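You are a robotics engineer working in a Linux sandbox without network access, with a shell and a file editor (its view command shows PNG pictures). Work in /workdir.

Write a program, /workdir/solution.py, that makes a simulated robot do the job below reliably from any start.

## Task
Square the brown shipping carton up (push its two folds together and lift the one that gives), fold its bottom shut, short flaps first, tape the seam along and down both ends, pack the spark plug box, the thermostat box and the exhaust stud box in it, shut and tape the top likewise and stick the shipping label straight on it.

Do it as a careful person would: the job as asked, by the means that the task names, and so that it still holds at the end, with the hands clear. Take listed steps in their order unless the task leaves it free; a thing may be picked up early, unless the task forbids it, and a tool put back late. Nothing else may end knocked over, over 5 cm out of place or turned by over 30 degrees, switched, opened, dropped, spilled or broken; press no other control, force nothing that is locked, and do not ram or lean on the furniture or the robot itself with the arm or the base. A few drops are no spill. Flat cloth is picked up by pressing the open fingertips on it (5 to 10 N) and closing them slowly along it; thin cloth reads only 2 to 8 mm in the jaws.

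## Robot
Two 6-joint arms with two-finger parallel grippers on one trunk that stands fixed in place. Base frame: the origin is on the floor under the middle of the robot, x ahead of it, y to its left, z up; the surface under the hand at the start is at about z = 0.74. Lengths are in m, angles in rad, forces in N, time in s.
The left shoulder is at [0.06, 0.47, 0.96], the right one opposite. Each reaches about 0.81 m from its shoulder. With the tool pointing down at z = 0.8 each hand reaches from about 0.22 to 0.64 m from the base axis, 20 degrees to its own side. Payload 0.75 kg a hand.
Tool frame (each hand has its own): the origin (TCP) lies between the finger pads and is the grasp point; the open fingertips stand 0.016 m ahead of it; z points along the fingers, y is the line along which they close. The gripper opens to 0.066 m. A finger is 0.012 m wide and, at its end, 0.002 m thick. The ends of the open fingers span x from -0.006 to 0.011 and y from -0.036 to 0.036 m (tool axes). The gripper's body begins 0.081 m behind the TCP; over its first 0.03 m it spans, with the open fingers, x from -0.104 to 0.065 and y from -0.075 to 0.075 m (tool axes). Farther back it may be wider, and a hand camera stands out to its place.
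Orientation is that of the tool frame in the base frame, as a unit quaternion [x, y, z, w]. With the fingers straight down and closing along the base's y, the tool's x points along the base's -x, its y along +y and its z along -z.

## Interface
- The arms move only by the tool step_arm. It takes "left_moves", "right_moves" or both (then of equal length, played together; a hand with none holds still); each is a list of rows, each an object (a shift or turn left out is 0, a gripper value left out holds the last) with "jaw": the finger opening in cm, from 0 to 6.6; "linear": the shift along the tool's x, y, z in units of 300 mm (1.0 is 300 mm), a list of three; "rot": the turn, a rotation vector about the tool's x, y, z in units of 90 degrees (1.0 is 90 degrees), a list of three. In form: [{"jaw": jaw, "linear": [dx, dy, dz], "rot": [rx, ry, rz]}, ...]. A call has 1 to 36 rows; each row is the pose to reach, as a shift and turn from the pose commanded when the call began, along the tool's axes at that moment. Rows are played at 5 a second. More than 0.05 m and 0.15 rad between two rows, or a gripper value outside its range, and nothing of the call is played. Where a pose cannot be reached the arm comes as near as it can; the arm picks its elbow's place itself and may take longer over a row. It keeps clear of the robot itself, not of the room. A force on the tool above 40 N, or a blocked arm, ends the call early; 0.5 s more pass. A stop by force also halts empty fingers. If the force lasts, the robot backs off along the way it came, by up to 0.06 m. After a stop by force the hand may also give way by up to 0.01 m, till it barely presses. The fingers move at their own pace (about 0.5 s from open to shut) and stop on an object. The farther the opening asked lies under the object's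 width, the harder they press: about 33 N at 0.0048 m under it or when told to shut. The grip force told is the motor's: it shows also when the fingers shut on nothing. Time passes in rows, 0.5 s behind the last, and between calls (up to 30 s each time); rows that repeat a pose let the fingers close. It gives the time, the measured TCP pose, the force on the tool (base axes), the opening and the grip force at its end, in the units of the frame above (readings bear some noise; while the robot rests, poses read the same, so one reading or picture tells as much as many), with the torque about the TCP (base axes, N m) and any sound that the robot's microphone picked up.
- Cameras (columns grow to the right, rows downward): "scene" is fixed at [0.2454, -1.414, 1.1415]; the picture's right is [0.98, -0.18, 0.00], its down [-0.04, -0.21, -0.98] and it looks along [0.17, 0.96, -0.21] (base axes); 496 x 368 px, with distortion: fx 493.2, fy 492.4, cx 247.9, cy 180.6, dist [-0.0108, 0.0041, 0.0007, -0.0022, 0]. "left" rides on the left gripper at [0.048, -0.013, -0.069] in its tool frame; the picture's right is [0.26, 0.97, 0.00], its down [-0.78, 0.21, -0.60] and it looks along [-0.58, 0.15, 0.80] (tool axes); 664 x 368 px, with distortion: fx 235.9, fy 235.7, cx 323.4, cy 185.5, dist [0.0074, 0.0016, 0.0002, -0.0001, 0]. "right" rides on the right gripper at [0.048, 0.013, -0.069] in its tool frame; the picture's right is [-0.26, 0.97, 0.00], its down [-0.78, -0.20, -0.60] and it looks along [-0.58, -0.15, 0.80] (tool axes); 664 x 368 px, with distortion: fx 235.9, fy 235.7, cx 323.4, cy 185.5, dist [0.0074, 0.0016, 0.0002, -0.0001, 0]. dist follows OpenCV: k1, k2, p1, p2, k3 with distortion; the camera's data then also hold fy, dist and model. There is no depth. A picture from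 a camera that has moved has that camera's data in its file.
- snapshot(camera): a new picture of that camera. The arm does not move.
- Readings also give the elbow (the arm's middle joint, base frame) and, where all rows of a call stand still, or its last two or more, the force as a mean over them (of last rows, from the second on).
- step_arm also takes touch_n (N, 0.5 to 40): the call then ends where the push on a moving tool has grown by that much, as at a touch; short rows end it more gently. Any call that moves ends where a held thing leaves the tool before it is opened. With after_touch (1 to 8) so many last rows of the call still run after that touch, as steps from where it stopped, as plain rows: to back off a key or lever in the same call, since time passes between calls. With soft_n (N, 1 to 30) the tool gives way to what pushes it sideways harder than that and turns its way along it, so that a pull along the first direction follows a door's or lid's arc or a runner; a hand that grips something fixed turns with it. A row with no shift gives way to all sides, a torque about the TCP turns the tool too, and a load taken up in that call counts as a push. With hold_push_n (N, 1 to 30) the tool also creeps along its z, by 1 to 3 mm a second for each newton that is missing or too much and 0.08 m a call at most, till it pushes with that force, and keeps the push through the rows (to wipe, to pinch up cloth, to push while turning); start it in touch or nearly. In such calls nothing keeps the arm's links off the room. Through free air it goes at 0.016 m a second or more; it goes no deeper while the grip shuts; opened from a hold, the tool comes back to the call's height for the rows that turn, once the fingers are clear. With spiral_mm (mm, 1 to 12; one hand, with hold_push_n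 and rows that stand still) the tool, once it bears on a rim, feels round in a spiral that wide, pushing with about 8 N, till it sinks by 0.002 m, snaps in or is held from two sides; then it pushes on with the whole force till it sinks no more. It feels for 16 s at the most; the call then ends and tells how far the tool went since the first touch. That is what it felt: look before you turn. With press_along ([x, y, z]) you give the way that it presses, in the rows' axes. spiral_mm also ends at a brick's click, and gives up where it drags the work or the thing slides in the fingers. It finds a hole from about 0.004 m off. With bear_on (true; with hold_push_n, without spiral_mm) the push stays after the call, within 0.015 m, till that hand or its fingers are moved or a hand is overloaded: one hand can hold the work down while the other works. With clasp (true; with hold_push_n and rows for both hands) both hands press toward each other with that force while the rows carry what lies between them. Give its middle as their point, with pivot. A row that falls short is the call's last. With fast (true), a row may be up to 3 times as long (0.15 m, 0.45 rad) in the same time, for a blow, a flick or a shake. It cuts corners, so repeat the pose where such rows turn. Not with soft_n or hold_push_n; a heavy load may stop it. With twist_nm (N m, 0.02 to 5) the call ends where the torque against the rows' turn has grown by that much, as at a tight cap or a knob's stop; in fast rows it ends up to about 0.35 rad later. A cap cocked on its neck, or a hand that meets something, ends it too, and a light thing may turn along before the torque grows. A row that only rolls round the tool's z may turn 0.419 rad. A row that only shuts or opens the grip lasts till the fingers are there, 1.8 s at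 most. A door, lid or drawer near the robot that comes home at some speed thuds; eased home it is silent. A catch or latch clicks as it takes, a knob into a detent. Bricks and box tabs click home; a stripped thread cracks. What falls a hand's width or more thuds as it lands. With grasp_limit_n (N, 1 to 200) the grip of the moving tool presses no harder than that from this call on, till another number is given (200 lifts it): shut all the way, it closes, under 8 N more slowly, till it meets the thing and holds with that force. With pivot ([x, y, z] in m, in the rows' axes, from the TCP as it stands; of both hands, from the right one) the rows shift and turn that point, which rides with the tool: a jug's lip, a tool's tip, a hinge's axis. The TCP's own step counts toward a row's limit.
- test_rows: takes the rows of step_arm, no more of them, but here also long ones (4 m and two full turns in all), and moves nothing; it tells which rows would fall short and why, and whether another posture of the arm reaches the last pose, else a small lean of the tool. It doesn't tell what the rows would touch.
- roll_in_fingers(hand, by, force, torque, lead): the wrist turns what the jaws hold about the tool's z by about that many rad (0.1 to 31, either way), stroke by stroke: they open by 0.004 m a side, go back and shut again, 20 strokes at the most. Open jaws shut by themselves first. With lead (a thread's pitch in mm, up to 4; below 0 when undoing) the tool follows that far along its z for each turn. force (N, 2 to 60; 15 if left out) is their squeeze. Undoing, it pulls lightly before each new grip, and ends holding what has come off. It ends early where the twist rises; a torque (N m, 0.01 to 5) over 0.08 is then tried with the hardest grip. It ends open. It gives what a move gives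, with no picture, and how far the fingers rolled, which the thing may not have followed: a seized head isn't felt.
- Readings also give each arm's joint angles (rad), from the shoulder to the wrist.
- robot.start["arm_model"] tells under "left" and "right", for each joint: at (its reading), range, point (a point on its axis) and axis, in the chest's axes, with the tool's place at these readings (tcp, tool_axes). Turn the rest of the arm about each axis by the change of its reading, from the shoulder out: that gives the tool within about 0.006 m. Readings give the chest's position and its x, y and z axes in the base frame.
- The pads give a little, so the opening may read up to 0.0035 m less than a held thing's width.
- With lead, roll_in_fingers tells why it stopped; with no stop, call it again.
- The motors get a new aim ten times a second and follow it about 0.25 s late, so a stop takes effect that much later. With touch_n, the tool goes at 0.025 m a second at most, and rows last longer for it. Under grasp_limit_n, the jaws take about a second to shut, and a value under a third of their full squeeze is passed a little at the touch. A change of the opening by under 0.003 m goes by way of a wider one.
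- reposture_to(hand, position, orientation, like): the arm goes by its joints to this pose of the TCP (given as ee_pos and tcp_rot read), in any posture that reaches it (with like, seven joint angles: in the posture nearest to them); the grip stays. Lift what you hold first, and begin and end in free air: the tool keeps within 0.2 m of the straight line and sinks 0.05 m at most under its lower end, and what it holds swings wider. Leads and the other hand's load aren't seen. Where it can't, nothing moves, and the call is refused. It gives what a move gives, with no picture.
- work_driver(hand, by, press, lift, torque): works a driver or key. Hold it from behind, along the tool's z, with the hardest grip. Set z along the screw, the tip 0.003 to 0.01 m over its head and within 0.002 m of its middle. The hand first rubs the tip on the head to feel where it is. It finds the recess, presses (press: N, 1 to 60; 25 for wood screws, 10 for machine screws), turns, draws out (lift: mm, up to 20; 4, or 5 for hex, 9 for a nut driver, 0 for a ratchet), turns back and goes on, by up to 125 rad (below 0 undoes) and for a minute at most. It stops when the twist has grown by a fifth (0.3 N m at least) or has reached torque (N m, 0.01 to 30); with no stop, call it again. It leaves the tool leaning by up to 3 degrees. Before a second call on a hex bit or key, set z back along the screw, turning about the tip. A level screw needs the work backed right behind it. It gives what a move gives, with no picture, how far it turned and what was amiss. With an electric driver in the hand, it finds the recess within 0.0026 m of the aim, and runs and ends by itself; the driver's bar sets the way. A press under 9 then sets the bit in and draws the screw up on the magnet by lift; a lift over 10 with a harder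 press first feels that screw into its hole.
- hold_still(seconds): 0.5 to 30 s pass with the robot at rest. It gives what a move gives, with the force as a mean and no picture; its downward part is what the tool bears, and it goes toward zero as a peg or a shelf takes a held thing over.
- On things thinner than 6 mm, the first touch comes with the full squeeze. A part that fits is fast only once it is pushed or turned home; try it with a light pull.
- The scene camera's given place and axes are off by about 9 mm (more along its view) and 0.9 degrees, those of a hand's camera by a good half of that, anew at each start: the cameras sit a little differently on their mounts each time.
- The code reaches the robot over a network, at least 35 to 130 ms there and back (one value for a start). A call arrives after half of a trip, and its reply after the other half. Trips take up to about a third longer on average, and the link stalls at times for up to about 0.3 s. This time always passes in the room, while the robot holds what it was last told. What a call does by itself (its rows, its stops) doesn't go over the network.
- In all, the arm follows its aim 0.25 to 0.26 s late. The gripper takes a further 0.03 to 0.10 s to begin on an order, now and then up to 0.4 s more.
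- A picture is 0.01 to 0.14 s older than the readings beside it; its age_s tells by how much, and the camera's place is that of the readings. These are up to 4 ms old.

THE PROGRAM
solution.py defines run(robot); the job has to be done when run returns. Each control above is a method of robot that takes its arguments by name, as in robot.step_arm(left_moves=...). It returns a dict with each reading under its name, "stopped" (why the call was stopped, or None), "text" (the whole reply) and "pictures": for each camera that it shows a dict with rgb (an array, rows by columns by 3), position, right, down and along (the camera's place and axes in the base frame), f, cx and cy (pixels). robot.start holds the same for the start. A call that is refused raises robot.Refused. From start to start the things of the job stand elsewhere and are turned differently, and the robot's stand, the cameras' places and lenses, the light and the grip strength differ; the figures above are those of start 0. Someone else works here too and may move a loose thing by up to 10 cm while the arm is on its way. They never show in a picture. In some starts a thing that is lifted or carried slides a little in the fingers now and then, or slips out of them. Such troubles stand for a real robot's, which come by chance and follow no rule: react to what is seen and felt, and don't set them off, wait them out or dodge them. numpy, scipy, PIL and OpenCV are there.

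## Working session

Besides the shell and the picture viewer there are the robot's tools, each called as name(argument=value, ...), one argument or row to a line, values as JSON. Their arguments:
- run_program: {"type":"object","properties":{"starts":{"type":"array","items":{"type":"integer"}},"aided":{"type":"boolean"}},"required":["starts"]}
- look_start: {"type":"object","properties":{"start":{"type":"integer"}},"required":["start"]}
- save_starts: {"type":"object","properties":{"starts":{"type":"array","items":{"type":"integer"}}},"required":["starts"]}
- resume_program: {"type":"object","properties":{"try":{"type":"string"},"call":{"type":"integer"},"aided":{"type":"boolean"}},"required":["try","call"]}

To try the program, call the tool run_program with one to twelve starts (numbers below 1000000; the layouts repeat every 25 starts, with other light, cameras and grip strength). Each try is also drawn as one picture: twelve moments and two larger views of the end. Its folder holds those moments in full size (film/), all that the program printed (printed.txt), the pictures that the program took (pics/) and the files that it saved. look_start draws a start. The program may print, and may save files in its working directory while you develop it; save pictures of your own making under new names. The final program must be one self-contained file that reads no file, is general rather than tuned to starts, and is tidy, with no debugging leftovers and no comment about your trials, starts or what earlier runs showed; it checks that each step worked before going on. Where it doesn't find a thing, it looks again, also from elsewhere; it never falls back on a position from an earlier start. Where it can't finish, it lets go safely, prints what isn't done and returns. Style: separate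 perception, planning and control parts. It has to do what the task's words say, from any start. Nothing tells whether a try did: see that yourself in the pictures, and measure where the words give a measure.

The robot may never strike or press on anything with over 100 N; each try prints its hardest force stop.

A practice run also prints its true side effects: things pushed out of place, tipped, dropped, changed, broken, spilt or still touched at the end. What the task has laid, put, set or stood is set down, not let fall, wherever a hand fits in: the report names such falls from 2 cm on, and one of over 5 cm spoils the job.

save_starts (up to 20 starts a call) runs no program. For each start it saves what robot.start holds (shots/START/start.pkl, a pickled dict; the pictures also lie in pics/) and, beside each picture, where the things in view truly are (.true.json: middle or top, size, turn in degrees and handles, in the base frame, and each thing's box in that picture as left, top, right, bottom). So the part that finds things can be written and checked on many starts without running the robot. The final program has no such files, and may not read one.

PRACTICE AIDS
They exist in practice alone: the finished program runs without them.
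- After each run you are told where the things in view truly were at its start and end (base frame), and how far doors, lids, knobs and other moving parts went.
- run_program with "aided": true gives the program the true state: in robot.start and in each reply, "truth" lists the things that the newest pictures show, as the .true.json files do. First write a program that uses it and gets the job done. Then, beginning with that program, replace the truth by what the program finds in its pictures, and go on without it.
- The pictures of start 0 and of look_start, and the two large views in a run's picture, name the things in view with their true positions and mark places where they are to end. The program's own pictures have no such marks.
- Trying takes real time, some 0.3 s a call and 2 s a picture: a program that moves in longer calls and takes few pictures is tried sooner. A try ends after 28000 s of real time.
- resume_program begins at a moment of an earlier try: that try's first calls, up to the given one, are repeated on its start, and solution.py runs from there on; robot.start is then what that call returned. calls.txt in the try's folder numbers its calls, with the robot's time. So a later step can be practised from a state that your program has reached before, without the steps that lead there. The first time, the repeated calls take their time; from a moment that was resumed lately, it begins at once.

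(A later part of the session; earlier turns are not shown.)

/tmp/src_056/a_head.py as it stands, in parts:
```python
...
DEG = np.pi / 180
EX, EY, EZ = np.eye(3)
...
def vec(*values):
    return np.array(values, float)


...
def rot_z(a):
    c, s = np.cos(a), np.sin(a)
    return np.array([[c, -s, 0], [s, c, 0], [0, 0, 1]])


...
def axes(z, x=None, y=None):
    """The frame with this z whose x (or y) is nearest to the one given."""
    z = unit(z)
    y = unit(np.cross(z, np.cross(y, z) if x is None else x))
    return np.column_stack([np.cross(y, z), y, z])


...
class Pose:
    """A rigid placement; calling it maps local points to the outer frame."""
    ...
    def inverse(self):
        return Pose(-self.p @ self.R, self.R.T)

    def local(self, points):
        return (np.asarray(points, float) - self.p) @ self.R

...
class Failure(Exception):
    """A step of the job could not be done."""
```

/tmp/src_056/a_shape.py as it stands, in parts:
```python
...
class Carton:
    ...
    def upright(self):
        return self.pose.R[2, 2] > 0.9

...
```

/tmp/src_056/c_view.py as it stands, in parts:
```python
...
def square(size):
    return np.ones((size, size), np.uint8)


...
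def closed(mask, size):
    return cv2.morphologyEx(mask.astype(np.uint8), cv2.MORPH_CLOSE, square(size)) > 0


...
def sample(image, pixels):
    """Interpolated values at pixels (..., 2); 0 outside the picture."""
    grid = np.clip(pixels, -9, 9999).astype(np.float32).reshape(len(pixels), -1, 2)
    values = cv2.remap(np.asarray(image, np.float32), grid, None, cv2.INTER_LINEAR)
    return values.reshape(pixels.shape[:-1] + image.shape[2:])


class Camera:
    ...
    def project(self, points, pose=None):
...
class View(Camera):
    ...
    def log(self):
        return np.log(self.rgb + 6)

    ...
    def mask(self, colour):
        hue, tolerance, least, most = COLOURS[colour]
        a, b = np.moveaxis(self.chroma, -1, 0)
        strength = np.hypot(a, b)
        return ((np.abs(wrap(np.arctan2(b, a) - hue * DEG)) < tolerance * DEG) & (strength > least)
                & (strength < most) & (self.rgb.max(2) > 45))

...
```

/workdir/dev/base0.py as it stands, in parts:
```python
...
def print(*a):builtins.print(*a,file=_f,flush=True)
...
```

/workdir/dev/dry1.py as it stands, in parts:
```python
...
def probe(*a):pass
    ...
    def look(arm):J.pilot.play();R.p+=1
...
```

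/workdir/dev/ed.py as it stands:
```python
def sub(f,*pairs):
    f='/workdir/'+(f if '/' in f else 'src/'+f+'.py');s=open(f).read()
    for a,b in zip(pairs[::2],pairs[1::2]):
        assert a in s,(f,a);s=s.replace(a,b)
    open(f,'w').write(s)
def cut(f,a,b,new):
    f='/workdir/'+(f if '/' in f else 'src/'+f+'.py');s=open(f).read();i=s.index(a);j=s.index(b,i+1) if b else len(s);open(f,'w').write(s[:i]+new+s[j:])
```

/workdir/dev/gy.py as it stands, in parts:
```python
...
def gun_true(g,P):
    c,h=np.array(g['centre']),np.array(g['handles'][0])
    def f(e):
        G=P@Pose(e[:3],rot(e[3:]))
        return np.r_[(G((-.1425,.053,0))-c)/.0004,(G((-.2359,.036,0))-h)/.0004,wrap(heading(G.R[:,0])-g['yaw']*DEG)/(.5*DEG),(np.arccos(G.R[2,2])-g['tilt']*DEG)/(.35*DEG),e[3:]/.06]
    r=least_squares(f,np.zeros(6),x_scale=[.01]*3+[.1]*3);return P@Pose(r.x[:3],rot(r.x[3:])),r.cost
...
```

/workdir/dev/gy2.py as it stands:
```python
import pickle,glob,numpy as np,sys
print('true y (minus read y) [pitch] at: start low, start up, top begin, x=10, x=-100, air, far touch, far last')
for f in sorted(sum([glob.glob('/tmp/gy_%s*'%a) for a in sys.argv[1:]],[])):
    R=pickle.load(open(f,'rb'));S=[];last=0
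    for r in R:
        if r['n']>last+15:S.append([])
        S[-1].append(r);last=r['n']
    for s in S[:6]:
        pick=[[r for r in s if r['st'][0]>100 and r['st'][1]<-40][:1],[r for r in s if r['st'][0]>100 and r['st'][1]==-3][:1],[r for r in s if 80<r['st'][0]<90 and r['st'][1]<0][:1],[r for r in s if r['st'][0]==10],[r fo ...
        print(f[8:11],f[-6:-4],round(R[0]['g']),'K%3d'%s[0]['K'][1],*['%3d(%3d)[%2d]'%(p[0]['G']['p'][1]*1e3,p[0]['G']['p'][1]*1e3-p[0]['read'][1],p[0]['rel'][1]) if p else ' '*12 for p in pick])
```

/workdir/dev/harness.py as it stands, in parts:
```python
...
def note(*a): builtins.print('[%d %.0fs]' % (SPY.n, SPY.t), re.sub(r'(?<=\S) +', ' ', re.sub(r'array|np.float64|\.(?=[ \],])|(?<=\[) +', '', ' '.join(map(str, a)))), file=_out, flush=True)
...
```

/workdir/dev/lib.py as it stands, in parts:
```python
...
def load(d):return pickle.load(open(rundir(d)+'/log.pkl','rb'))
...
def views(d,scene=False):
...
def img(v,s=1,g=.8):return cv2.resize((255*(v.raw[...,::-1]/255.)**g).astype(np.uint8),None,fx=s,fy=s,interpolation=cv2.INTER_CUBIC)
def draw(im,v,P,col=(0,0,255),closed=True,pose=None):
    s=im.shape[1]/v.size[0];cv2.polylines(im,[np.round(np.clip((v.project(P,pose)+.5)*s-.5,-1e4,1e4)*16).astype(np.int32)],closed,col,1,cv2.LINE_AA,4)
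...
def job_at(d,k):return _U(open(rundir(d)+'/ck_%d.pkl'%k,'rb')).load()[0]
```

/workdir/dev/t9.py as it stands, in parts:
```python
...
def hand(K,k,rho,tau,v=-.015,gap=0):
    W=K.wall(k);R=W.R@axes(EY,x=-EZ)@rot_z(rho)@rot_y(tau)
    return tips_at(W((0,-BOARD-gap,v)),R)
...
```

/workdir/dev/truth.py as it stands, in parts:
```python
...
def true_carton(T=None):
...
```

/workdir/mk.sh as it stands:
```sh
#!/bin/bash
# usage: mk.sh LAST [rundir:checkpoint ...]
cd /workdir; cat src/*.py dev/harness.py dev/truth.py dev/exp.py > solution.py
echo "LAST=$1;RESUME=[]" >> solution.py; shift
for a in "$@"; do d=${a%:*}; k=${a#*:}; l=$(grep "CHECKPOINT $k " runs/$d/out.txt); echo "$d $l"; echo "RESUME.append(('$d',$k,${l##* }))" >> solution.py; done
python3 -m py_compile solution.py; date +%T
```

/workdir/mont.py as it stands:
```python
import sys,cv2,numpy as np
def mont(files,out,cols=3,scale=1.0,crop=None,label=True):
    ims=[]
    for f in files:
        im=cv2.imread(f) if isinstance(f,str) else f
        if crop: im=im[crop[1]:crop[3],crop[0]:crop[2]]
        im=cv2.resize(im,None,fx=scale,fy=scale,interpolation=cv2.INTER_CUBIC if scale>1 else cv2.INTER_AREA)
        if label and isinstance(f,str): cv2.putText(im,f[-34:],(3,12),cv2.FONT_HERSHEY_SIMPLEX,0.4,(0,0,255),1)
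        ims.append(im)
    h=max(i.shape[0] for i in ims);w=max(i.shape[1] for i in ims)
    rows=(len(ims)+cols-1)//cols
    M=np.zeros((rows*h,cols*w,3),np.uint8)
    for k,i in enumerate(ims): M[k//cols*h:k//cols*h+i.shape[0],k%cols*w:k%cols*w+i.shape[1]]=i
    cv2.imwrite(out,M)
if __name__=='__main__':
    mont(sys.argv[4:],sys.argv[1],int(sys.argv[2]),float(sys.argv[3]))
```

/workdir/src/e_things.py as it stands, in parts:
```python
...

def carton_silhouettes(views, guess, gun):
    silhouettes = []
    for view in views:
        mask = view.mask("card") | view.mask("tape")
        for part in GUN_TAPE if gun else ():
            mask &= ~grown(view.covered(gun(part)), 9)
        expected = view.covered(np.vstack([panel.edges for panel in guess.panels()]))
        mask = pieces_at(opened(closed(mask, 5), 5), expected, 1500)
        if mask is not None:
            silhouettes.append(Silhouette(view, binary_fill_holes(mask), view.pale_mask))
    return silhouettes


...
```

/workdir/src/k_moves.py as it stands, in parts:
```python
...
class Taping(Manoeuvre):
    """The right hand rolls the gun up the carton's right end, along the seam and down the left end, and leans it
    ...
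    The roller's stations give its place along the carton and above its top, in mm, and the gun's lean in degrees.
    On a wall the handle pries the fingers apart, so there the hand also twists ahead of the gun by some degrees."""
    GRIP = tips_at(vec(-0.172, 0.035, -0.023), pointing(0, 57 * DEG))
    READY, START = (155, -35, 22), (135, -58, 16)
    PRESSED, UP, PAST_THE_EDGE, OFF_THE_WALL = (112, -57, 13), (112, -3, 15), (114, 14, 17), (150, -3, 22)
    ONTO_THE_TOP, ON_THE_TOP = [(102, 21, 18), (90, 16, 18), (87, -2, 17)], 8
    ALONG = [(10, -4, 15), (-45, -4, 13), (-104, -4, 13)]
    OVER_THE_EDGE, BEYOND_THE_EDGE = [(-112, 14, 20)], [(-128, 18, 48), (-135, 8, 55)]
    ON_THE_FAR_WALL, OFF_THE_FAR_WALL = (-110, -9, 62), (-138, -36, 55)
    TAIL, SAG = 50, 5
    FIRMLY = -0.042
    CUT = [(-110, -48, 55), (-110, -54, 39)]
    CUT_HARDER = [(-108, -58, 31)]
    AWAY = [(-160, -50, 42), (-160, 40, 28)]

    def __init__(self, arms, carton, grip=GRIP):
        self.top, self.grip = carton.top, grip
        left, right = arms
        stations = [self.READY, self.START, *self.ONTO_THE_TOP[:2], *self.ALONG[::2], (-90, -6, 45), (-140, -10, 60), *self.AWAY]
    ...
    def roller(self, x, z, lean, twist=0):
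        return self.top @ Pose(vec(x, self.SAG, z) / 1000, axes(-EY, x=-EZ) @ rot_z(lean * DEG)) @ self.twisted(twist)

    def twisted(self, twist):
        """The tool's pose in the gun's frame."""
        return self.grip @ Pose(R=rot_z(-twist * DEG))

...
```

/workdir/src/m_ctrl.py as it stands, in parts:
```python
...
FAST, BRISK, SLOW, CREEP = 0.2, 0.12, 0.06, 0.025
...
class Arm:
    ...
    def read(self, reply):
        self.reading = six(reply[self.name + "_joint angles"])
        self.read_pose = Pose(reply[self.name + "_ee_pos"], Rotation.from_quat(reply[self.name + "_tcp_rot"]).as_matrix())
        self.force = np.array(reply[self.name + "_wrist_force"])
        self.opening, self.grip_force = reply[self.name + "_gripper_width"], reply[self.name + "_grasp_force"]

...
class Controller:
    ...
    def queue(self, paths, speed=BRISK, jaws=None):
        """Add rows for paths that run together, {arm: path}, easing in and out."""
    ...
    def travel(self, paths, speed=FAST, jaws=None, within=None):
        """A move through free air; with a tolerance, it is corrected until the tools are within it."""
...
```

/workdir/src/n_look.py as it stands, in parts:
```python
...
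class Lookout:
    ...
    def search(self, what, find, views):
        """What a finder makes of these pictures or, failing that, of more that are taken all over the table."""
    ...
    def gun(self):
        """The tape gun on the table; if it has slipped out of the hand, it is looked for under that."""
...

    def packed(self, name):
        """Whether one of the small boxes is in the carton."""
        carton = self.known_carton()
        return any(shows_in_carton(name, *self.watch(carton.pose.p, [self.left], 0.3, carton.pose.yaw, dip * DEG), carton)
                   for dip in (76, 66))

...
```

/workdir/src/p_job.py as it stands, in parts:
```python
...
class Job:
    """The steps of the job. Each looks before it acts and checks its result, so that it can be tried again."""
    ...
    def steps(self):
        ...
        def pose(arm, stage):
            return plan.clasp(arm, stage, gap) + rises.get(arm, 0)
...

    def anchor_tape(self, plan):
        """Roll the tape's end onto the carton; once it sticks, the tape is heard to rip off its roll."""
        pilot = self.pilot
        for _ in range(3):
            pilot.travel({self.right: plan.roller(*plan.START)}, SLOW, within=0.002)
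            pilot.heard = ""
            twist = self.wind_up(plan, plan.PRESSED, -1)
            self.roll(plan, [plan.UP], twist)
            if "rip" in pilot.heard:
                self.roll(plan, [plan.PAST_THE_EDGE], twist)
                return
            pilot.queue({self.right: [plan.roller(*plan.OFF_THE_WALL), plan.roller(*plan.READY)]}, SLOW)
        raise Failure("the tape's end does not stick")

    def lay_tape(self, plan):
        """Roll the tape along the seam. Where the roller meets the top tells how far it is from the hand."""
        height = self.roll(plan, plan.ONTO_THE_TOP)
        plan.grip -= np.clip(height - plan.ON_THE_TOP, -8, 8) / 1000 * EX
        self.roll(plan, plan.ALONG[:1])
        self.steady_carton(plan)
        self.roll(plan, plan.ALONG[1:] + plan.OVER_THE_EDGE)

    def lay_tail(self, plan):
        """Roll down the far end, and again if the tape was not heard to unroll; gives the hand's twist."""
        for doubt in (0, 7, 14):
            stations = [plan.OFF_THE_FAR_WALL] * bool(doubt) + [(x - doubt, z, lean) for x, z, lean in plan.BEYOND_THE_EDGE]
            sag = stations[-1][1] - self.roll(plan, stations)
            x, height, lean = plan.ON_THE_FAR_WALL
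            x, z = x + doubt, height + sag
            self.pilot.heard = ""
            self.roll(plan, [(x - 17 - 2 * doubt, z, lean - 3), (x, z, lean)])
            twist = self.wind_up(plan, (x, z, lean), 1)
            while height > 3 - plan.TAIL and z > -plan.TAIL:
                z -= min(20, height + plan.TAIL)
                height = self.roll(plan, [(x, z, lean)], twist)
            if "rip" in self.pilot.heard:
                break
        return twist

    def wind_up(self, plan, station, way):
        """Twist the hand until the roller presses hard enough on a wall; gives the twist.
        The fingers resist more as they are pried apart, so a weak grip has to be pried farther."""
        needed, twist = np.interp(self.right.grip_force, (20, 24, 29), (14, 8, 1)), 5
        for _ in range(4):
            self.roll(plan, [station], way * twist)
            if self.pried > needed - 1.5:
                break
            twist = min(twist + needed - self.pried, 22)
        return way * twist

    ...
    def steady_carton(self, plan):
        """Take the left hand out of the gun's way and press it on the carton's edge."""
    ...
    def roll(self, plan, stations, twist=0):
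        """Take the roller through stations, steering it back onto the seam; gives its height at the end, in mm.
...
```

```bash
cd /workdir; rm -rf /tmp/src_060; cp -r src /tmp/src_060; cat > /tmp/e.py <<'EOF'
exec(open('/workdir/dev/ed.py').read())
sub('k_moves','''    TAIL, SAG = 50, 5
''','''    TAIL = 50
''','''        return self.top @ Pose(vec(x, self.SAG, z) / 1000, axes(-EY, x=-EZ) @ rot_z(lean * DEG)) @ self.twisted(twist)
''','''        """The gun's weight swings the roller aside, the more the farther the arm reaches and the gun leans."""
        y = np.interp(x, (-100, 90), (5, -1)) + np.interp(lean, (22, 50), (0, 7))
        return self.top @ Pose(vec(x, y, z) / 1000, axes(-EY, x=-EZ) @ rot_z(lean * DEG)) @ self.twisted(twist)
''','(-110, -9, 62), (-138, -36, 55)','(-110, -17, 62), (-138, -36, 55)')
cut('p_job','    def anchor_tape','    def wind_up','''    def anchor_tape(self, plan):
        """Roll the tape's end onto the carton; once it sticks, the tape is heard to rip off its roll."""
        pilot = self.pilot
        for rips in (2, 2, 1):
            pilot.travel({self.right: plan.roller(150, 15, 22)}, SLOW, within=0.002)
            self.lookout.roller(plan)
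            pilot.travel({self.right: [plan.roller(*plan.READY), plan.roller(*plan.START)]}, SLOW, within=0.002)
            twist = self.wind_up(plan, plan.PRESSED, -1)
            pilot.heard = ""
            self.roll(plan, [plan.UP], twist)
            if pilot.heard.count("rip") >= rips:
                self.roll(plan, [plan.PAST_THE_EDGE], twist)
                return
            pilot.queue({self.right: plan.roller(*plan.OFF_THE_WALL)}, SLOW)
        raise Failure("the tape's end does not stick")

    def lay_tape(self, plan):
        """Roll the tape along the seam. Where the roller meets the top tells how far it is from the hand."""
        self.roll(plan, plan.ONTO_THE_TOP[:1])
        self.lookout.roller(plan)
        height = self.roll(plan, plan.ONTO_THE_TOP[1:])
        self.lookout.roller(plan)
        plan.grip -= np.clip(height - plan.ON_THE_TOP, -8, 8) / 1000 * EX
        self.roll(plan, plan.ALONG[:1])
        self.lookout.roller(plan)
        self.steady_carton(plan)
        self.lookout.roller(plan)
        self.roll(plan, plan.ALONG[1:] + plan.OVER_THE_EDGE)

    def lay_tail(self, plan):
        """Roll down the far end, and again if the tape was not heard to unroll; gives the hand's twist."""
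        pilot, top = self.pilot, plan.top
        for doubt, aside in ((0, 0), (7, 0.009), (14, -0.009)):
            plan.top = top @ Pose(aside * EY)
            stations = [plan.OFF_THE_FAR_WALL] * bool(doubt) + [(x - doubt, z, lean) for x, z, lean in plan.BEYOND_THE_EDGE]
            sag = stations[-1][1] - self.roll(plan, stations)
            self.lookout.roller(plan)
            x, z, lean = plan.ON_THE_FAR_WALL
            x, z = x + doubt / 2, z + 0.6 * sag
            pilot.heard = ""
            for _ in range(3):
                height = self.roll(plan, [(x - 17 - 1.5 * doubt, z, lean - 3), (x, z, lean)])
                if height < -8:
                    break
                self.roll(plan, [(x - 22 - 1.5 * doubt, z, lean - 3)])
                z -= min(12, height + 18)
            twist = self.wind_up(plan, (x, z, lean), 1)
            if height > -36:
                pilot.heard = ""
            while height > 3 - plan.TAIL and z > -plan.TAIL:
                z -= min(20, height + plan.TAIL)
                height = self.roll(plan, [(x, z, lean)], twist)
            if "rip" in pilot.heard:
                break
        return twist

''')
sub('n_look','''    def packed(self''','''    def roller(self, plan):
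        self.pilot.look(self.left)
        probe("roller", plan, (999, 0, 0, 0))

    def packed(self''')
EOF
python3 /tmp/e.py; cat > dev/exp.py <<'EOF'
_insist = Job.insist
def _ins(self, step, tries=5):
    def guarded():
        if SPY.t > TMAX: raise KeyboardInterrupt
        return step()
    try: return _insist(self, guarded, tries)
    except KeyboardInterrupt: raise RuntimeError('too long')
Job.insist = _ins
TMAX = 1500
EOF
sed -i 's/^TMAX = .*/TMAX = 560/' dev/exp.py; ./mk.sh 5 056_start27:4
```

```text
056_start27 [156 292s] CHECKPOINT 4 292.0
07:25:25
```

resume_program(
  try="056_start27",
  call=156,
  aided=true,
)

```text
start 27: the program ran to its end; ended at 576 s after 147 calls; force stops 0; side effects: none; picture: runs/061_start27/film.png
truly, at the start (base frame, m): brown shipping carton middle [0.416, -0.079, 0.742], turned -101.0 degrees; spark plug box middle [0.552, 0.275, 0.76], turned 171.0 degrees; brown shipping carton inside top [0.372, -0.07, 0.818], turned -101.0 degrees; thermostat box middle [0.351, 0.173, 0.76], turned 173.0 degrees; exhaust stud box middle [0.495, 0.115, 0.755], turned 145.0 degrees; shipping label middle [0.627, 0.085, 0.815], turned -66.0 degrees; brown shipping carton back bottom flap middle [0.299, -0.208, 0.751], turned to 0.0 degrees (shut 90.0, open 0.0); brown shipping carton front bottom flap middle [0.329, -0.061, 0.742], turned to 0.0 degrees (shut 90.0, open 0.0); brown shipping carton left bottom flap middle [0.34, -0.028, 0.748], turned to 0.0 degrees (shut 90.0, open 0.0); brown shipping carton back wall middle [0.387, -0.226, 0.751], turned to 178.0 degrees (shut 90.0, open 0.0); brown shipping carton left wall middle [0.423, -0.044, 0.748], turned to 2.0 degrees (shut 90.0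, open 0.0); brown shipping carton back top flap middle [0.474, -0.243, 0.751], turned to 0.0 degrees (shut 90.0, open 0.0); brown shipping carton front top flap middle [0.503, -0.096, 0.742], turned to 0.0 degrees (shut 90.0, open 0.0); brown shipping carton left top flap middle [0.506, -0.061, 0.748], turned to 0.0 degrees (shut 90.0, open 0.0); label feeder middle [0.657, 0.099, 0.777], turned -66.0 degrees
truly, at the end (base frame, m): brown shipping carton middle [0.305, -0.21, 0.866], turned -59.0 degrees; spark plug box middle [0.552, 0.275, 0.76], turned 171.0 degrees; brown shipping carton inside top [0.371, -0.17, 0.911], turned -59.0 degrees; thermostat box middle [0.371, 0.376, 0.76], turned 179.0 degrees; exhaust stud box middle [0.504, 0.391, 0.755], turned 90.0 degrees; shipping label middle [0.627, 0.085, 0.815], turned -66.0 degrees; red tape gun middle [0.632, -0.442, 0.769], turned 106.0 degrees; brown shipping carton back bottom flap middle [0.407, -0.155, 0.917], turned to 90.3 degrees (shut 90.0, open 0.0); leaflet middle [0.781, -0.225, 0.873], turned -95.0 degrees; brown shipping carton front bottom flap middle [0.338, -0.19, 0.917], turned to 90.1 degrees (shut 90.0, open 0.0); brown shipping carton back wall middle [0.44, -0.135, 0.866], turned to 92.4 degrees (shut 90.0, open 0.0); brown shipping carton back top flap middle [0.439, -0.135, 0.778], turned to 0.2 degrees (shut 90.0, open 0.0); brown shipping carton left bottom flap middle [0.333, -0.11, 0.913], turned to 90.7 degrees (shut 90.0, open 0.0); brown shipping carton front top flap middle [0.306, -0.21, 0.778], turned to 0.6 degrees (shut 90.0, open 0.0)
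truly, parts that move: brown shipping carton back bottom flap turns from 90 (shut) to 0 (open) degrees: 0 at the start, 0 to 90.4 on the way, 90.3 at the end; brown shipping carton front bottom flap turns from 90 (shut) to 0 (open) degrees: 0 at the start, 0 to 90.4 on the way, 90.1 at the end; brown shipping carton left bottom flap turns from 90 (shut) to 0 (open) degrees: 0 at the start, 0 to 91.1 on the way, 90.7 at the end; brown shipping carton back wall turns from 90 (shut) to 0 (open) degrees: 178 at the start, 91.9 to 178 on the way, 92.4 at the end; brown shipping carton left wall turns from 90 (shut) to 0 (open) degrees: 2 at the start, 2 to 88.1 on the way, 87.6 at the end; brown shipping carton back top flap turns from 90 (shut) to 0 (open) degrees: 0 at the start, 0 to 1.7 on the way, 0.2 at the end; brown shipping carton front top flap turns from 90 (shut) to 0 (open) degrees: 0 at the start, -0.4 to 0.7 on the way, 0.6 at the end; brown shipping carton left top flap turns from 90 (shut) to 0 (open) degrees: 0 at the start, 0 to 0 on the way, 0 at the end
5 Failure('the right arm cannot work at [ 0.671 -0.505  0.811]')
```

```bash
cd /workdir; cut -c1-170 runs/061*/out.txt
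```

```text
[165 303s] clasped -0.002 (367,15,866 -74) t0 sk88 fl 52,91,51,91 l lag -1,-2,-1 F -12,17,9 r lag -4,6,1 F -12,-15,7
[166 308s] borne (377,-175,868 -58) t1 sk87 fl 52,91,51,91 l lag 2,0,1 F -8,18,7 r lag -4,6,0 F -15,-7,2
[172 315s] carton (377,-175,866 -58) t0 sk87 fl 52,91,51,91 err 2,3,0.4 sk 1 fl 0,-1,0,-1 mm 0.039
[174 319s] gun err -3,-3,-0.6
[189 348s] held gun true 7,-4,-4 seen 4,0,-9
[196 358s] holding (377,-174,866 -58) t0 sk87 fl 90,91,90,91 l lag 1,10,-38 F 0,-4,20 r lag 1,1,-2 F 8,2,-5
[201 362s] roll 999,0,0,0 K 1,-3,-1 true 147,-5,14 read 150,-3,17 lean 22,-1 F 3,-11,-12 w22.0 
[204 368s] roll 112,-57,13,-5 K 1,-3,-1 true 127,-4,-62 read 118,-1,-57 lean 16,-1 F 6,8,-11 w22.5 
[205 371s] roll 112,-57,13,-16 K -1,-5,-1 true 123,-6,-60 read 112,1,-55 lean 14,-3 F 9,8,-9 w24.5 
[206 373s] roll 112,-57,13,-20 K -3,-6,-1 true 123,-6,-59 read 113,0,-54 lean 14,-3 F 7,2,-12 w25.3 
[207 376s] roll 112,-3,15,-20 K -3,-6,-1 true 124,-10,-9 read 111,-2,-5 lean 16,-4 F 7,2,-15 w25.5 rip, rip
[208 378s] roll 114,14,17,-20 K -3,-6,-1 true 57,6,11 read 57,10,17 lean 1,0 F 2,-2,-14 w22.0 rip
[209 383s] roll 102,21,18,0 K -3,-6,-1 true 102,-4,13 read 98,0,19 lean 18,-1 F 4,-10,-10 w22.0 
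[210 383s] roll 999,0,0,0 K -3,-6,-1 true 102,-4,13 read 98,0,19 lean 18,-1 F 4,-10,-10 w22.0 
[211 385s] roll 90,16,18,0 K -3,-6,-1 true 93,-4,9 read 87,-2,16 lean 19,-1 F 2,2,3 w22.0 
[212 387s] roll 87,-2,17,0 K -3,-6,-1 true 94,-3,9 read 87,10,15 lean 19,-2 F -5,11,19 w22.0 rip
[213 387s] roll 999,0,0,0 K -3,-6,-1 true 93,-3,8 read 87,10,15 lean 19,-2 F -5,11,19 w22.0 
[214 391s] roll 10,-4,15,0 K -3,-6,-1 true 34,-12,9 read 14,2,4 lean 23,-3 F 8,-9,-3 w22.2 rip
[215 391s] roll 999,0,0,0 K -3,-6,-1 true 35,-13,9 read 14,2,4 lean 23,-3 F 8,-9,-3 w22.2 
[221 404s] steady (372,-172,866 -59) t0 sk88 fl 90,91,90,91 l lag -5,7,-43 F -1,2,22 r lag 1,-3,-9 F -1,-5,2
[222 404s] roll 999,0,0,0 K -3,-6,-1 true 33,-13,10 read 10,3,5 lean 22,-4 F 3,-3,2 w22.2 
[223 407s] roll -45,-4,13,0 K -3,-6,-1 true -17,-14,9 read -41,4,4 lean 22,-4 F 9,-9,-2 w22.2 
[224 410s] !! heard snap
[224 410s] roll -104,-4,13,0 K -3,-6,-1 true -77,-17,9 read -98,6,4 lean 21,-5 F 11,-8,-2 w22.2 snap
[225 412s] roll -112,14,20,0 K -3,-6,-1 true -111,-15,9 read -117,-2,9 lean 22,-3 F 13,-10,-11 w22.0 
[226 420s] roll -128,18,48,0 K -3,-6,-1 true -129,-6,7 read -133,7,6 lean 49,-2 F 21,-11,-9 w22.0 
[227 422s] roll -135,8,55,0 K -3,-6,-1 true -133,-6,-2 read -139,8,-5 lean 57,-2 F 24,-13,-8 w22.0 
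[228 422s] roll 999,0,0,0 K -3,-6,-1 true -133,-6,-2 read -139,8,-5 lean 57,-2 F 24,-13,-8 w22.0 
[229 424s] roll -127,-9,59,0 K -3,-6,-1 true -127,-8,-21 read -131,5,-22 lean 60,-2 F -6,2,2 w22.0 
[230 426s] roll -110,-9,62,0 K -3,-6,-1 true -126,-9,-33 read -115,11,-17 lean 55,-3 F -17,10,-6 w22.0 rip
[231 428s] roll -110,-9,62,5 K -3,-6,-1 true -126,-16,-31 read -116,6,-16 lean 56,-4 F -9,5,-10 w23.0 
[232 431s] roll -110,-9,62,14 K -3,-6,-1 true -127,-14,-36 read -122,12,-25 lean 57,-4 F 15,-12,-5 w25.5 rip
[233 433s] roll -110,-29,62,14 K -3,-6,-1 true -127,-17,-55 read -121,8,-45 lean 57,-5 F -10,2,2 w25.7 rip
[234 434s] roll -110,-34,62,14 K -3,-6,-1 true -126,-16,-59 read -121,9,-49 lean 58,-4 F -11,1,2 w25.7 
[235 436s] roll -110,-48,55,14 K -3,-6,-1 true -127,-13,-64 read -121,11,-55 lean 50,-5 F -25,12,-6 w25.7 
[236 441s] !! heard snap
[236 441s] roll -110,-54,39,14 K -3,-6,-1 true -131,-18,-61 read -126,7,-57 lean 35,-5 F -22,10,-3 w26.0 snap
[237 444s] roll -160,-50,42,0 K -3,-6,-1 true -188,-13,-79 read -160,9,-59 lean 33,-4 F 21,-12,-7 w23.2 
[243 470s] gun down [0.003 -0.003 0.003] (373,-173,866 -59) t0 sk88 fl 90,91,90,91 l lag 2,-1,-1 F 9,-2,2 r lag -3,3,-2 F -8,2,5
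[247 477s] gun err -2,-2,-0.4
[258 499s] !! stopped in row 26 (right hand) the force on the tool changed by as much as was asked; the commanded pose now lies on the row's line, as far a
[258 499s] gun down [0 -0.001 0.003] (373,-173,866 -59) t0 sk88 fl 90,91,90,91 l lag 0,0,0 F 3,-2,4 r lag 0,0,0 F -3,2,2
[262 506s] gun err -2,-2,-0.3
[265 510s] carton (372,-173,866 -59) t0 sk88 fl 90,91,90,91 err 3,1,0.6 sk 0 fl 0,-1,0,-1 mm 0.026
[268 514s] TAPE [-0.114 -0.114]
[270 518s] gun err -3,-2,-0.4
[280 543s] !! heard thud
[280 543s] !! stopped in row 19 (right hand) the held thing left the tool; the commanded pose is now the measured one
[280 543s] TROUBLE Blocked('the right hand has lost its hold') play:2109<move:2113<travel:2117<go:2170<lay_strip:2743<tape_seam:2736<guarded:3094
[286 556s] gun err -39,196,78.2
[286 556s] TROUBLE Failure('the right arm cannot work at [0.659 -0.482 0.811]') ready_for:2016<go:2168<take_gun:2753<return_gun:2771<put_back:2458
[290 562s] gun err 3,-3,-0.1
[290 562s] TROUBLE Failure('the right arm cannot work at [0.67 -0.506 0.811]') ready_for:2016<go:2168<take_gun:2753<return_gun:2771<put_back:2458
[294 567s] gun err 2,-2,-0.1
[294 567s] TROUBLE Failure('the right arm cannot work at [0.67 -0.504 0.811]') ready_for:2016<go:2168<take_gun:2753<return_gun:2771<put_back:2458
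[298 572s] gun err 3,-2,-0.1
[298 572s] TROUBLE Failure('the right arm cannot work at [0.671 -0.505 0.811]') ready_for:2016<go:2168<take_gun:2753<return_gun:2771<put_back:2458
[300 576s] Traceback ready_for:2016<go:2168<take_gun:2753<return_gun:2771<put_back:2458<insist:2436<_ins:3095 Failure('the right arm cannot work at [0.671 -0.505 0.811]')
```

```bash
cd /workdir; export OMP_NUM_THREADS=1; cat > /tmp/a.py <<'EOF'
exec(open('/workdir/dev/lib.py').read())
V={v.n:v for v in views('061')}
ims=[img(V[n],1,.7) for n in (201,210,213,215,222,228)]
cv2.imwrite('/workdir/v/a.png',np.vstack([np.hstack(ims[i:i+2]) for i in (0,2,4)]))
J=job_at('056_start27',4);print(J.world.gun.p,J.world.gun.yaw/DEG,J.world.gun((-.1425,.053,0)),(J.world.gun@Taping.GRIP).p)
EOF
python3 /tmp/a.py; python3 dev/gy.py 061_start27; python3 dev/gy2.py 061
```

```text
[ 0.6041 -0.5605  0.769 ] 10.822617253968186 [ 0.4542 -0.5352  0.769 ] [ 0.4225 -0.5596  0.7611]
true y (minus read y) [pitch] at: start low, start up, top begin, x=10, x=-100, air, far touch, far last
061 27 21 K -3  -1(  0)[ 1] -10( -8)[-1]  -5(-15)[-2] -19(-21)[-3] -24(-30)[-5]  -6(-14)[ 0]  -3(-14)[ 0] -15(-23)[-2]
```

View /workdir/v/a.png

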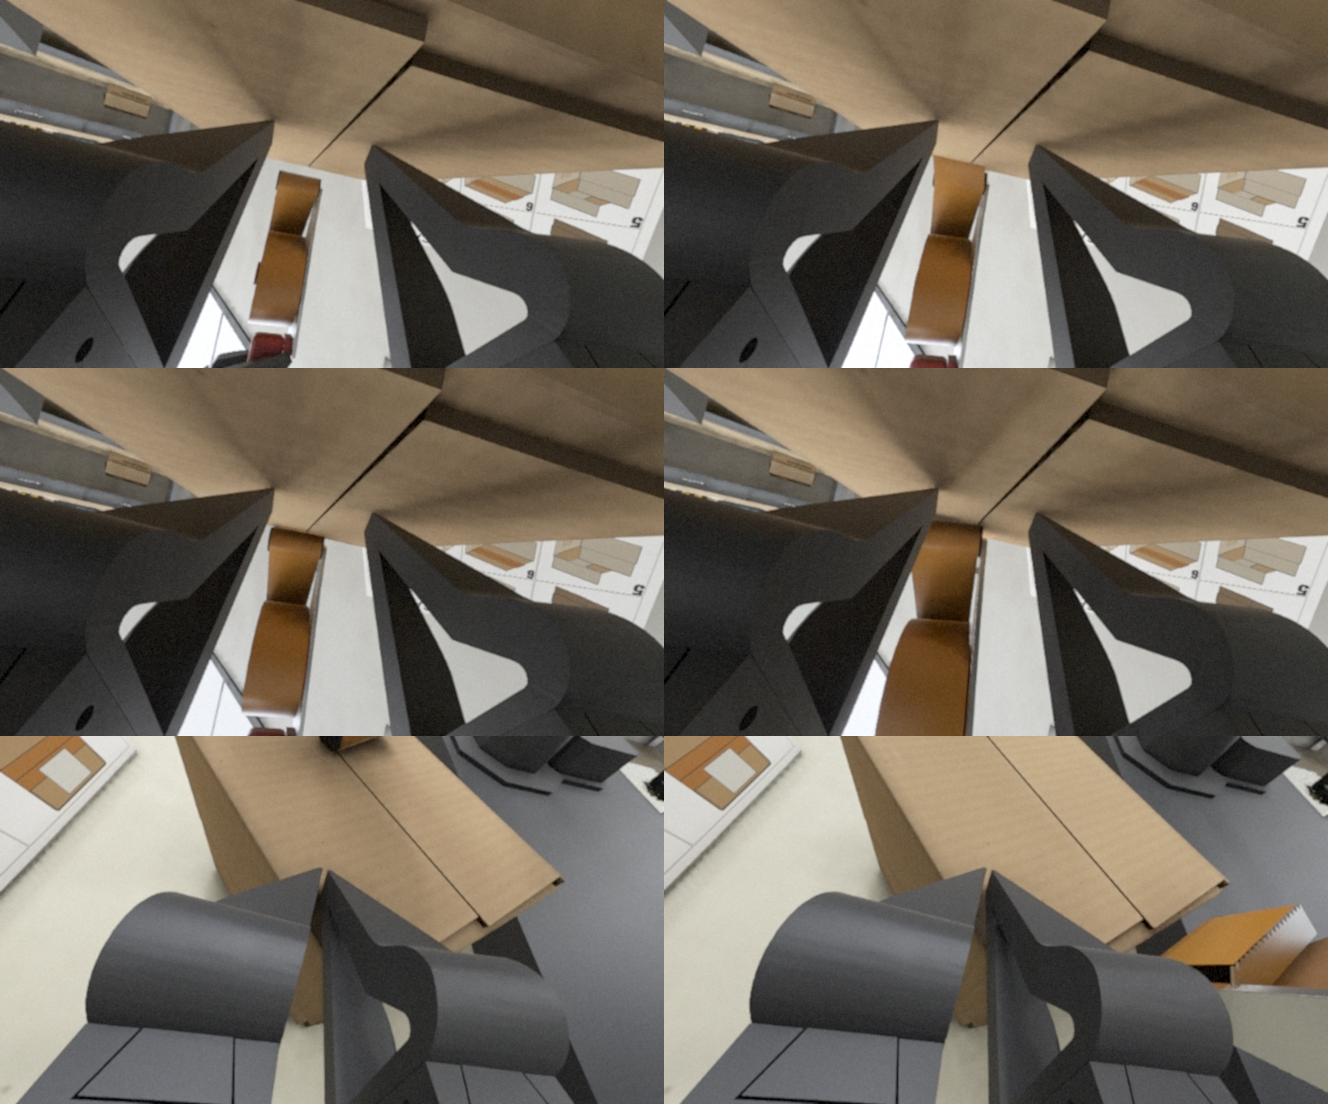

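```bash
cd /workdir; export OMP_NUM_THREADS=1; cat > dev/gy3.py <<'EOF'
import pickle,glob,numpy as np,sys
print('x-lag, true y, [lateral lean, yaw of axle] at: start up, air 102, top begin, x=10, x=-45, x=-100, air')
for f in sorted(sum([glob.glob('/tmp/gy_%s*'%a) for a in sys.argv[1:]],[])):
    R=pickle.load(open(f,'rb'));S=[];last=0
    for r in R:
        if r['n']>last+15:S.append([])
        S[-1].append(r);last=r['n']
    for s in S[:6]:
        pick=[[r for r in s if 200>r['st'][0]>100 and r['st'][1]==-3][:1],[r for r in s if r['st'][0]==102][:1],[r for r in s if 80<r['st'][0]<90 and r['st'][1]<0][:1],[r for r in s if r['st'][0]==10],[r for r in s if r['st'][0]==-45],[r for r in s if r['st'][0]<-95 and r['st'][2]==13],[r for r in s if r['st'][0]<-132 and r['st'][2]>50][:1]]
        print(f[8:11],f[-6:-4],round(R[0]['g']),*['|%3d %3d [%4.1f %4.1f]'%(p[0]['G']['p'][0]*1e3-p[0]['st'][0],p[0]['G']['p'][1]*1e3,np.degrees(np.arcsin(p[0]['G']['R'][2,2])),np.degrees(np.arcsin(p[0]['G']['R'][0,2]))) if p else '|'+' '*19 for p in pick])
EOF
python3 dev/gy3.py 05 06
```

```text
x-lag, true y, [lateral lean, yaw of axle] at: start up, air 102, top begin, x=10, x=-45, x=-100, air
055 26 33 | 22   1 [ 1.0  0.1] | -1   3 [-0.1  0.1] |  2   8 [ 0.0  2.5] | 20  -2 [ 1.0  1.0] |                    |                    | 21 -29 [11.9 -3.7]
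055 26 33 | 20   1 [-0.0  0.3] | -3   4 [-1.0  0.9] |  1   7 [-1.0  0.2] |  9   2 [-0.0  0.3] |                    |                    | -1 -10 [ 4.0 -2.6]
055 26 33 | 17   4 [ 0.0 -0.1] |  0   1 [ 1.0  0.7] |  0   3 [ 0.9  1.5] |  3   4 [ 1.1  1.2] |                    |                    |  0 -10 [ 4.0 -1.0]
055 28 30 | 19   2 [ 1.2  1.5] | -4   7 [-0.7  0.0] |  0   8 [ 0.2  2.2] |  6   3 [ 0.1  1.4] |                    |                    | -2  -8 [ 2.1 -1.7]
055 28 30 | 18   5 [-0.9  0.3] |  2   7 [-1.1 -0.9] |  5   9 [-0.9  0.8] |  8   7 [-1.1 -0.0] |                    |                    |  2  -1 [-0.0  0.5]
056 25 28 | 17   0 [ 0.1 -1.7] | -3   1 [ 0.1 -1.8] |  0   5 [ 0.2 -1.4] |  6   2 [ 0.3 -1.1] |  6   1 [ 1.0  0.8] |  7   2 [ 1.0  0.8] |  0   1 [ 1.1 -0.9]
056 25 28 | 18   3 [-0.0 -0.1] |  0   4 [-0.2 -0.8] |  1   4 [-0.0  1.1] |  7   9 [-1.0 -0.1] |  0   6 [-1.0 -0.3] |  0   8 [-1.0 -0.3] |  1   0 [-0.0 -1.2]
056 27 21 | 21   0 [ 1.9  2.5] |                    |                    |                    |                    |                    |                   
056 27 21 | 21  10 [-0.9 -0.8] |-11  13 [-2.0 -1.0] | -4  11 [-0.2  2.4] |  0   2 [ 0.7  2.0] |  2   2 [ 1.3  1.9] |  2   0 [ 2.0  2.2] |-15  -7 [ 3.1 -0.9]
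056 27 21 | 19   7 [-0.9 -1.4] |-10   7 [-0.1  1.0] | -7   5 [ 0.9  1.1] | -4   0 [ 1.1  1.2] | -4   0 [ 1.1  2.2] | -3   0 [ 1.1  2.2] |-15  -6 [ 1.0 -2.5]
056 27 21 | 18   8 [-1.0 -0.8] |-12   7 [-0.0  1.5] | -6   4 [ 0.9  0.5] | -2   0 [ 1.1  0.5] | -2  -3 [ 1.8  1.6] |  0  -2 [ 1.8  0.3] |-15 -11 [ 2.9 -1.9]
056 27 21 | 19   9 [-1.2  0.5] | -9   9 [-0.9  1.1] | -6   9 [ 0.2  2.6] |  0   1 [ 1.0  2.6] | -2   0 [ 0.9  2.7] |  2   0 [ 1.0  2.9] |-20  -6 [ 2.0  0.2]
059 27 22 |  9   0 [ 2.7 -2.0] |  0   4 [ 1.7  2.0] |  3   4 [ 2.1  1.5] |  9  -6 [ 3.9  2.6] | 10 -10 [ 5.2  1.1] | 13 -11 [ 5.2  1.4] | -4  -6 [ 2.1 -0.2]
060 29 22 | 12   4 [ 0.2 -3.6] | -4   5 [ 0.2  1.9] | -3   7 [ 0.2 -0.1] |  0   2 [ 1.0  0.5] |  1   0 [ 1.2  1.4] |  2   1 [ 1.2 -0.5] | -2  -7 [ 4.1 -0.6]
060 29 22 |  8   2 [ 0.1 -4.1] | -1   4 [ 0.0  1.2] | -1   4 [ 1.2  2.4] |  1   0 [ 1.0  1.9] |  0  -1 [ 1.1  2.0] |  1  -2 [ 1.1  1.2] | -1 -13 [ 4.1 -0.5]
060 29 22 |  6   4 [-0.0 -3.1] |  2   6 [ 0.3  2.5] |  1   7 [ 0.1  1.5] |  0   2 [ 0.2  0.8] |  2   0 [ 0.9  2.3] |  2  -2 [ 1.0  2.1] | -3  -8 [ 4.0  0.1]
060 29 22 |  6   8 [-1.0 -3.4] |  5  11 [-0.9  0.5] |  2  13 [-1.0  0.9] |  5   6 [ 0.0  0.9] |  3   5 [ 0.2  0.6] |  2   3 [ 0.3  0.5] | -1  -1 [ 1.1 -0.5]
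060 29 22 | 10  -2 [ 2.0 -2.6] | -1   0 [ 2.0  1.3] | -3   1 [ 2.1 -0.5] |  0  -3 [ 2.2  0.7] |  1  -5 [ 2.5 -0.1] |  0  -7 [ 3.0  1.1] | -2 -14 [ 5.0 -1.0]
060 29 22 |  6   7 [-1.0 -3.7] | -3  17 [-2.8  1.4] | -2  16 [-2.0  1.8] |  5   9 [-1.0  1.3] |  2   8 [-0.6  1.6] |  3   6 [-0.1  2.2] |  0  -2 [ 3.1  0.7]
060 30 24 | 10  12 [-2.0 -2.7] |  4  10 [-0.7  0.9] |  4   9 [ 0.1  0.9] |  9   2 [ 0.3  1.9] |  8   4 [ 0.1  2.1] |  8   3 [ 0.1  2.1] | -3  -3 [ 2.1 -0.3]
060 30 24 |  8  12 [-1.8 -2.1] |  5  10 [ 0.1  3.0] |  6  10 [ 0.2  2.5] |  7   4 [ 0.9  3.2] | 10   6 [ 0.3  2.2] |  9   6 [ 0.1  1.3] |  1  -3 [ 3.1  0.1]
060 30 24 |  8  10 [-1.0 -2.7] |  1  11 [-0.9  2.2] |  7  11 [ 0.1  3.9] | 11   4 [ 0.2  3.2] | 13   5 [ 0.1  2.8] | 11   6 [ 0.0  1.8] |  3   1 [ 3.1  1.9]
060 30 24 | 11   9 [-0.9 -1.9] |  4   9 [ 0.1  2.2] |  6   9 [ 1.0  3.9] | 11   5 [ 0.1  2.5] |  9   4 [ 0.4  2.1] | 10   6 [-0.1  0.9] |  1   0 [ 2.1  1.2]
060 30 24 | 12  20 [-4.1 -3.5] | 12  26 [-5.0  1.8] | 12  30 [-5.9  2.2] | 21  16 [-2.1  4.2] | 16   7 [-0.2  4.9] | 16   6 [-0.0  3.7] |  5   5 [-0.0  1.6]
060 30 24 | 12  15 [-3.2 -4.7] | 14  23 [-5.1  1.4] | 13  28 [-6.0  1.9] | 19  16 [-2.9  2.3] | 18   8 [-1.0  3.9] | 17   2 [ 1.0  5.2] |  6   3 [ 1.0  1.2]
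061 27 21 | 11 -10 [ 3.7 -2.1] |  0  -3 [ 1.7  1.3] |  7  -5 [ 2.8  2.1] | 24 -19 [ 6.7  5.8] | 28 -22 [ 8.1  5.5] | 28 -24 [ 8.9  5.2] |  1  -6 [ 4.1  0.3]
```

```bash
cd /workdir; for d in 055_start26 055_start28 056_start25 056_start27 059_start27 060_start29 060_start30; do echo == $d; grep -E "roll |TAPE" runs/$d/out.txt | python3 -c "
import sys,re
o=''
for l in sys.stdin:
    if 'TAPE' in l: print(o,l.split('TAPE')[1].strip());o='';continue
    m=re.search(r'roll (\S+) .*true (\S+) .*F (\S+) w(\S+) (.*)',l);st=eval(m[1]);h=m[5].replace('rip','r').replace('snap','S').replace(', ','').strip()
    if st[0]==102:o+='| '
    if st[0]==-112:o+='| '
    if st[0]>-113 and st[2]<21 or h:o+='%d,%d:%s '%(st[0],st[1],h) if h or st[0] in(87,10,-45,-104) else ''
" | head -7 | cut -c1-230; done
```

```text
== 055_start26
== 055_start28
== 056_start25
== 056_start27
== 059_start27
112,-3:rrr | 87,-2: 10,-4:rr -45,-4:rr -104,-4:rr | -112,14:r -110,-20:Sr -110,-57:S  1.0 [0.062 0.064]
== 060_start29
112,-3:rr 114,14:r | 87,-2:r 10,-4:rr -45,-4:rr -104,-4:rr | -110,3:r -110,-54:S  [0.063 0.024]
112,-3:rrr | 87,-2:r 10,-4:rr -45,-4:rr -104,-4:rr | -110,-56:r -160,-50:S  [0.063 0.024]
 [0.063 0.024]
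112,-57:r 112,-3:rr | 87,-2: 10,-4:rrr -45,-4:rr -104,-4:rr | -110,-1:r -110,-1:r -110,-1:S  [0.063 0.024]
112,-57:r 112,-3:rr | 87,-2: 10,-4:rr -45,-4:rr -104,-4:rr | -110,-2:r -110,-2:r -110,-22:S -110,-42:r -160,-50:S  [0.063 0.024]
 [0.063 0.024]
112,-3:r 114,14:r | 87,-2:r 10,-4:rr -45,-4:rr -104,-4:rr | -110,2:r -110,-54:S  [0.063 0.024]
== 060_start30
112,-3:rrr | 87,-2: 10,-4:rr -45,-4:rr -104,-4:rr | -112,14:r -110,0:S  [0.06 -0 ]
112,-3:r | 87,-2:r 10,-4:rr -45,-4:rr -104,-4:rr | -112,14:r -110,1:S -110,-59:r -160,-50:S  [0.06 -0.009]
 [0.06 -0.009]
112,-3:r | 87,-2:r 10,-4:rr -45,-4:rr -104,-4:rr | -112,14:r -110,5:r -110,-15:S -110,-55:r -160,-50:S  [0.06 0.024]
112,-57:r 112,-3:r | 87,-2:r 10,-4:rr -45,-4:rr -104,-4:rr | -112,14:r -110,4:r -110,-16:r -110,-54:S  [0.06 0.066]
112,-57:r | 87,-2: 10,-4:S -45,-4:rr -104,-4:rr | -110,-2:r -110,-2:S -110,-62:r -110,-54:r -108,-58:r -110,-54:rr -108,-58:r -160,-50:S  [-0.09 -0 ]
112,-57:rSrSr 112,-57:SrSr 112,-3:Srr | 87,-2: 10,-4: -45,-4:Sr -104,-4:rr | -110,-1:r -110,-1:S -110,-61:r -160,-50:S  [-0.093 -0 ]Traceback (most recent call last):
  File "<string>", line 6, in <module>
    m=re.search(r'roll (\S+) .*true (\S+) .*F (\S+) w(\S+) (.*)',l);st=eval(m[1]);h=m[5].replace('rip','r').replace('snap','S').replace(', ','').strip()
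                                                                            ~^^^
TypeError: 'NoneType' object is not subscriptable
Traceback (most recent call last):
  File "<string>", line 6, in <module>
    m=re.search(r'roll (\S+) .*true (\S+) .*F (\S+) w(\S+) (.*)',l);st=eval(m[1]);h=m[5].replace('rip','r').replace('snap','S').replace(', ','').strip()
                                                                            ~^^^
TypeError: 'NoneType' object is not subscriptable
Traceback (most recent call last):
  File "<string>", line 6, in <module>
    m=re.search(r'roll (\S+) .*true (\S+) .*F (\S+) w(\S+) (.*)',l);st=eval(m[1]);h=m[5].replace('rip','r').replace('snap','S').replace(', ','').strip()
                                                                            ~^^^
TypeError: 'NoneType' object is not subscriptable
Traceback (most recent call last):
  File "<string>", line 6, in <module>
    m=re.search(r'roll (\S+) .*true (\S+) .*F (\S+) w(\S+) (.*)',l);st=eval(m[1]);h=m[5].replace('rip','r').replace('snap','S').replace(', ','').strip()
                                                                            ~^^^
TypeError: 'NoneType' object is not subscriptable
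```

```bash
cd /workdir; export OMP_NUM_THREADS=1; cat > /tmp/e.py <<'EOF'
exec(open('/workdir/dev/ed.py').read())
sub('e_things','''def carton_silhouettes(views''','''def seam_aside(view, top, x):
    """How far beside its expected line the seam's dark slit shows at this place along the carton's top, or None."""
    grey = view.log[..., 1]
    slit = np.minimum(cv2.morphologyEx(grey, cv2.MORPH_BLACKHAT, square(9)), 0.5) * closed(view.mask("card"), 9)
    along, offsets = np.linspace(-0.07, min(x, 0.11) - 0.015, 30), np.arange(-0.022, 0.0221, 0.0005)
    lines = np.array([np.linspace(near, far, len(along)) for near, far in product(offsets, repeat=2)])
    fits = sample(slit, view.project(top(np.stack([0 * lines + along, lines, 0 * lines], -1)))).mean(1)
    note("seam", fits.max(), lines[fits.argmax()][[0, -1]])
    return np.polyval(np.polyfit(along, lines[fits.argmax()], 1), x) if fits.max() > 0.1 else None


def roller_aside(view, gun, top):
    """How far beside the seam the gun's roller is, seen along the seam by the band of tape that runs onto it; or None."""
    tape = view.mask("tape") - 1.0 * ~(view.mask("tape") | view.robot_mask)
    offsets = np.arange(-0.07, 0.0701, 0.001)
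    band = gun(np.linspace((-0.008, -0.005, 0), (-0.026, 0.02, 0), 8))
    profile = sample(tape, view.project(band + offsets[:, None, None] * top.R[:, 1])).mean(1)
    fits = np.convolve(profile, np.repeat((-1, 1, -1), (10, 49, 10)), "same") / 69
    x, y, _ = top.local(gun.p)
    seam = seam_aside(view, top, x)
    note("band", fits.max(), y + offsets[fits.argmax()], seam)
    return y + offsets[fits.argmax()] - seam if fits.max() > 0.5 and seam is not None else None


def carton_silhouettes(views''')
EOF
python3 /tmp/e.py; cat > /tmp/a.py <<'EOF'
exec(open('/workdir/dev/gy.py').read().split("def rows")[0])
d=sys.argv[1]
V={v.n:v for v in views(d)};L={e['n']:e for e in steps(d)};ims=[]
for n in map(int,sys.argv[2:]):
    v=V[n];e=L[n];top=upright(true_carton(e['T'])).top;G0=e['tool']['right']@Taping.GRIP.inverse();G,_=gun_true(e['T']['red tape gun'],G0)
    t=time.time();print(n,'seen',roller_aside(v,G0,top),'true',top.local(G.p),'cam',top.local(v.pose.p),time.time()-t)
    im=img(v,3,.7);draw(im,v,top([(-.11,0,0),(.113,0,0)]),(0,255,0));draw(im,v,top([(-.113,-.078,0),(.113,-.078,0),(.113,.078,0),(-.113,.078,0)]),(0,255,0))
    draw(im,v,G([(-.0085,-.005,-.024),(-.0085,-.005,.024),(-.0515,.057,.024),(-.0515,.057,-.024)]),(255,0,0))
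    draw(im,v,G0([(-.0085,-.005,-.024),(-.0085,-.005,.024),(-.026,.02,.024),(-.026,.02,-.024)]),(0,0,255))
    im[cv2.resize(v.mask('tape').astype(np.uint8),None,fx=3,fy=3)>0,1]+=50
    ims.append(im[300:850,600:1250])
cv2.imwrite('/workdir/v/a.png',np.vstack([np.hstack(ims[i:i+2]) for i in range(0,len(ims),2)]))
EOF
python3 /tmp/a.py 061 201 210 213 215
```

```text
seam 0.33967814 [0.001  0.0015]
band 0.794967872509058 -0.0026023135301087366 0.001657235542884476
201 seen -0.004259549072993213 true [ 0.1466 -0.0053  0.0141] cam [-0.1422 -0.0138  0.0225] 0.30322933197021484
seam 0.3763862 [0.001  0.0025]
band 0.7272206182065217 -0.003012824188290344 0.0026457377597166134
210 seen -0.005658561948006957 true [ 0.1022 -0.0034  0.0126] cam [-0.1373 -0.0137  0.0227] 0.1481790542602539
seam 0.40589917 [0.0015 0.002 ]
band 0.6763332201086957 -0.0010516436102859395 0.002052249516907574
213 seen -0.0031038931271935135 true [ 0.0932 -0.0054  0.0084] cam [-0.1373 -0.0137  0.0228] 0.15890860557556152
seam 0.49345133 [0.001 0.002]
band 0.5918994848278986 -0.020322293931350745 0.0022169041772116906
215 seen -0.022539198108562437 true [ 0.0359 -0.0197  0.01  ] cam [-0.1373 -0.0137  0.0228] 0.16997361183166504
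```

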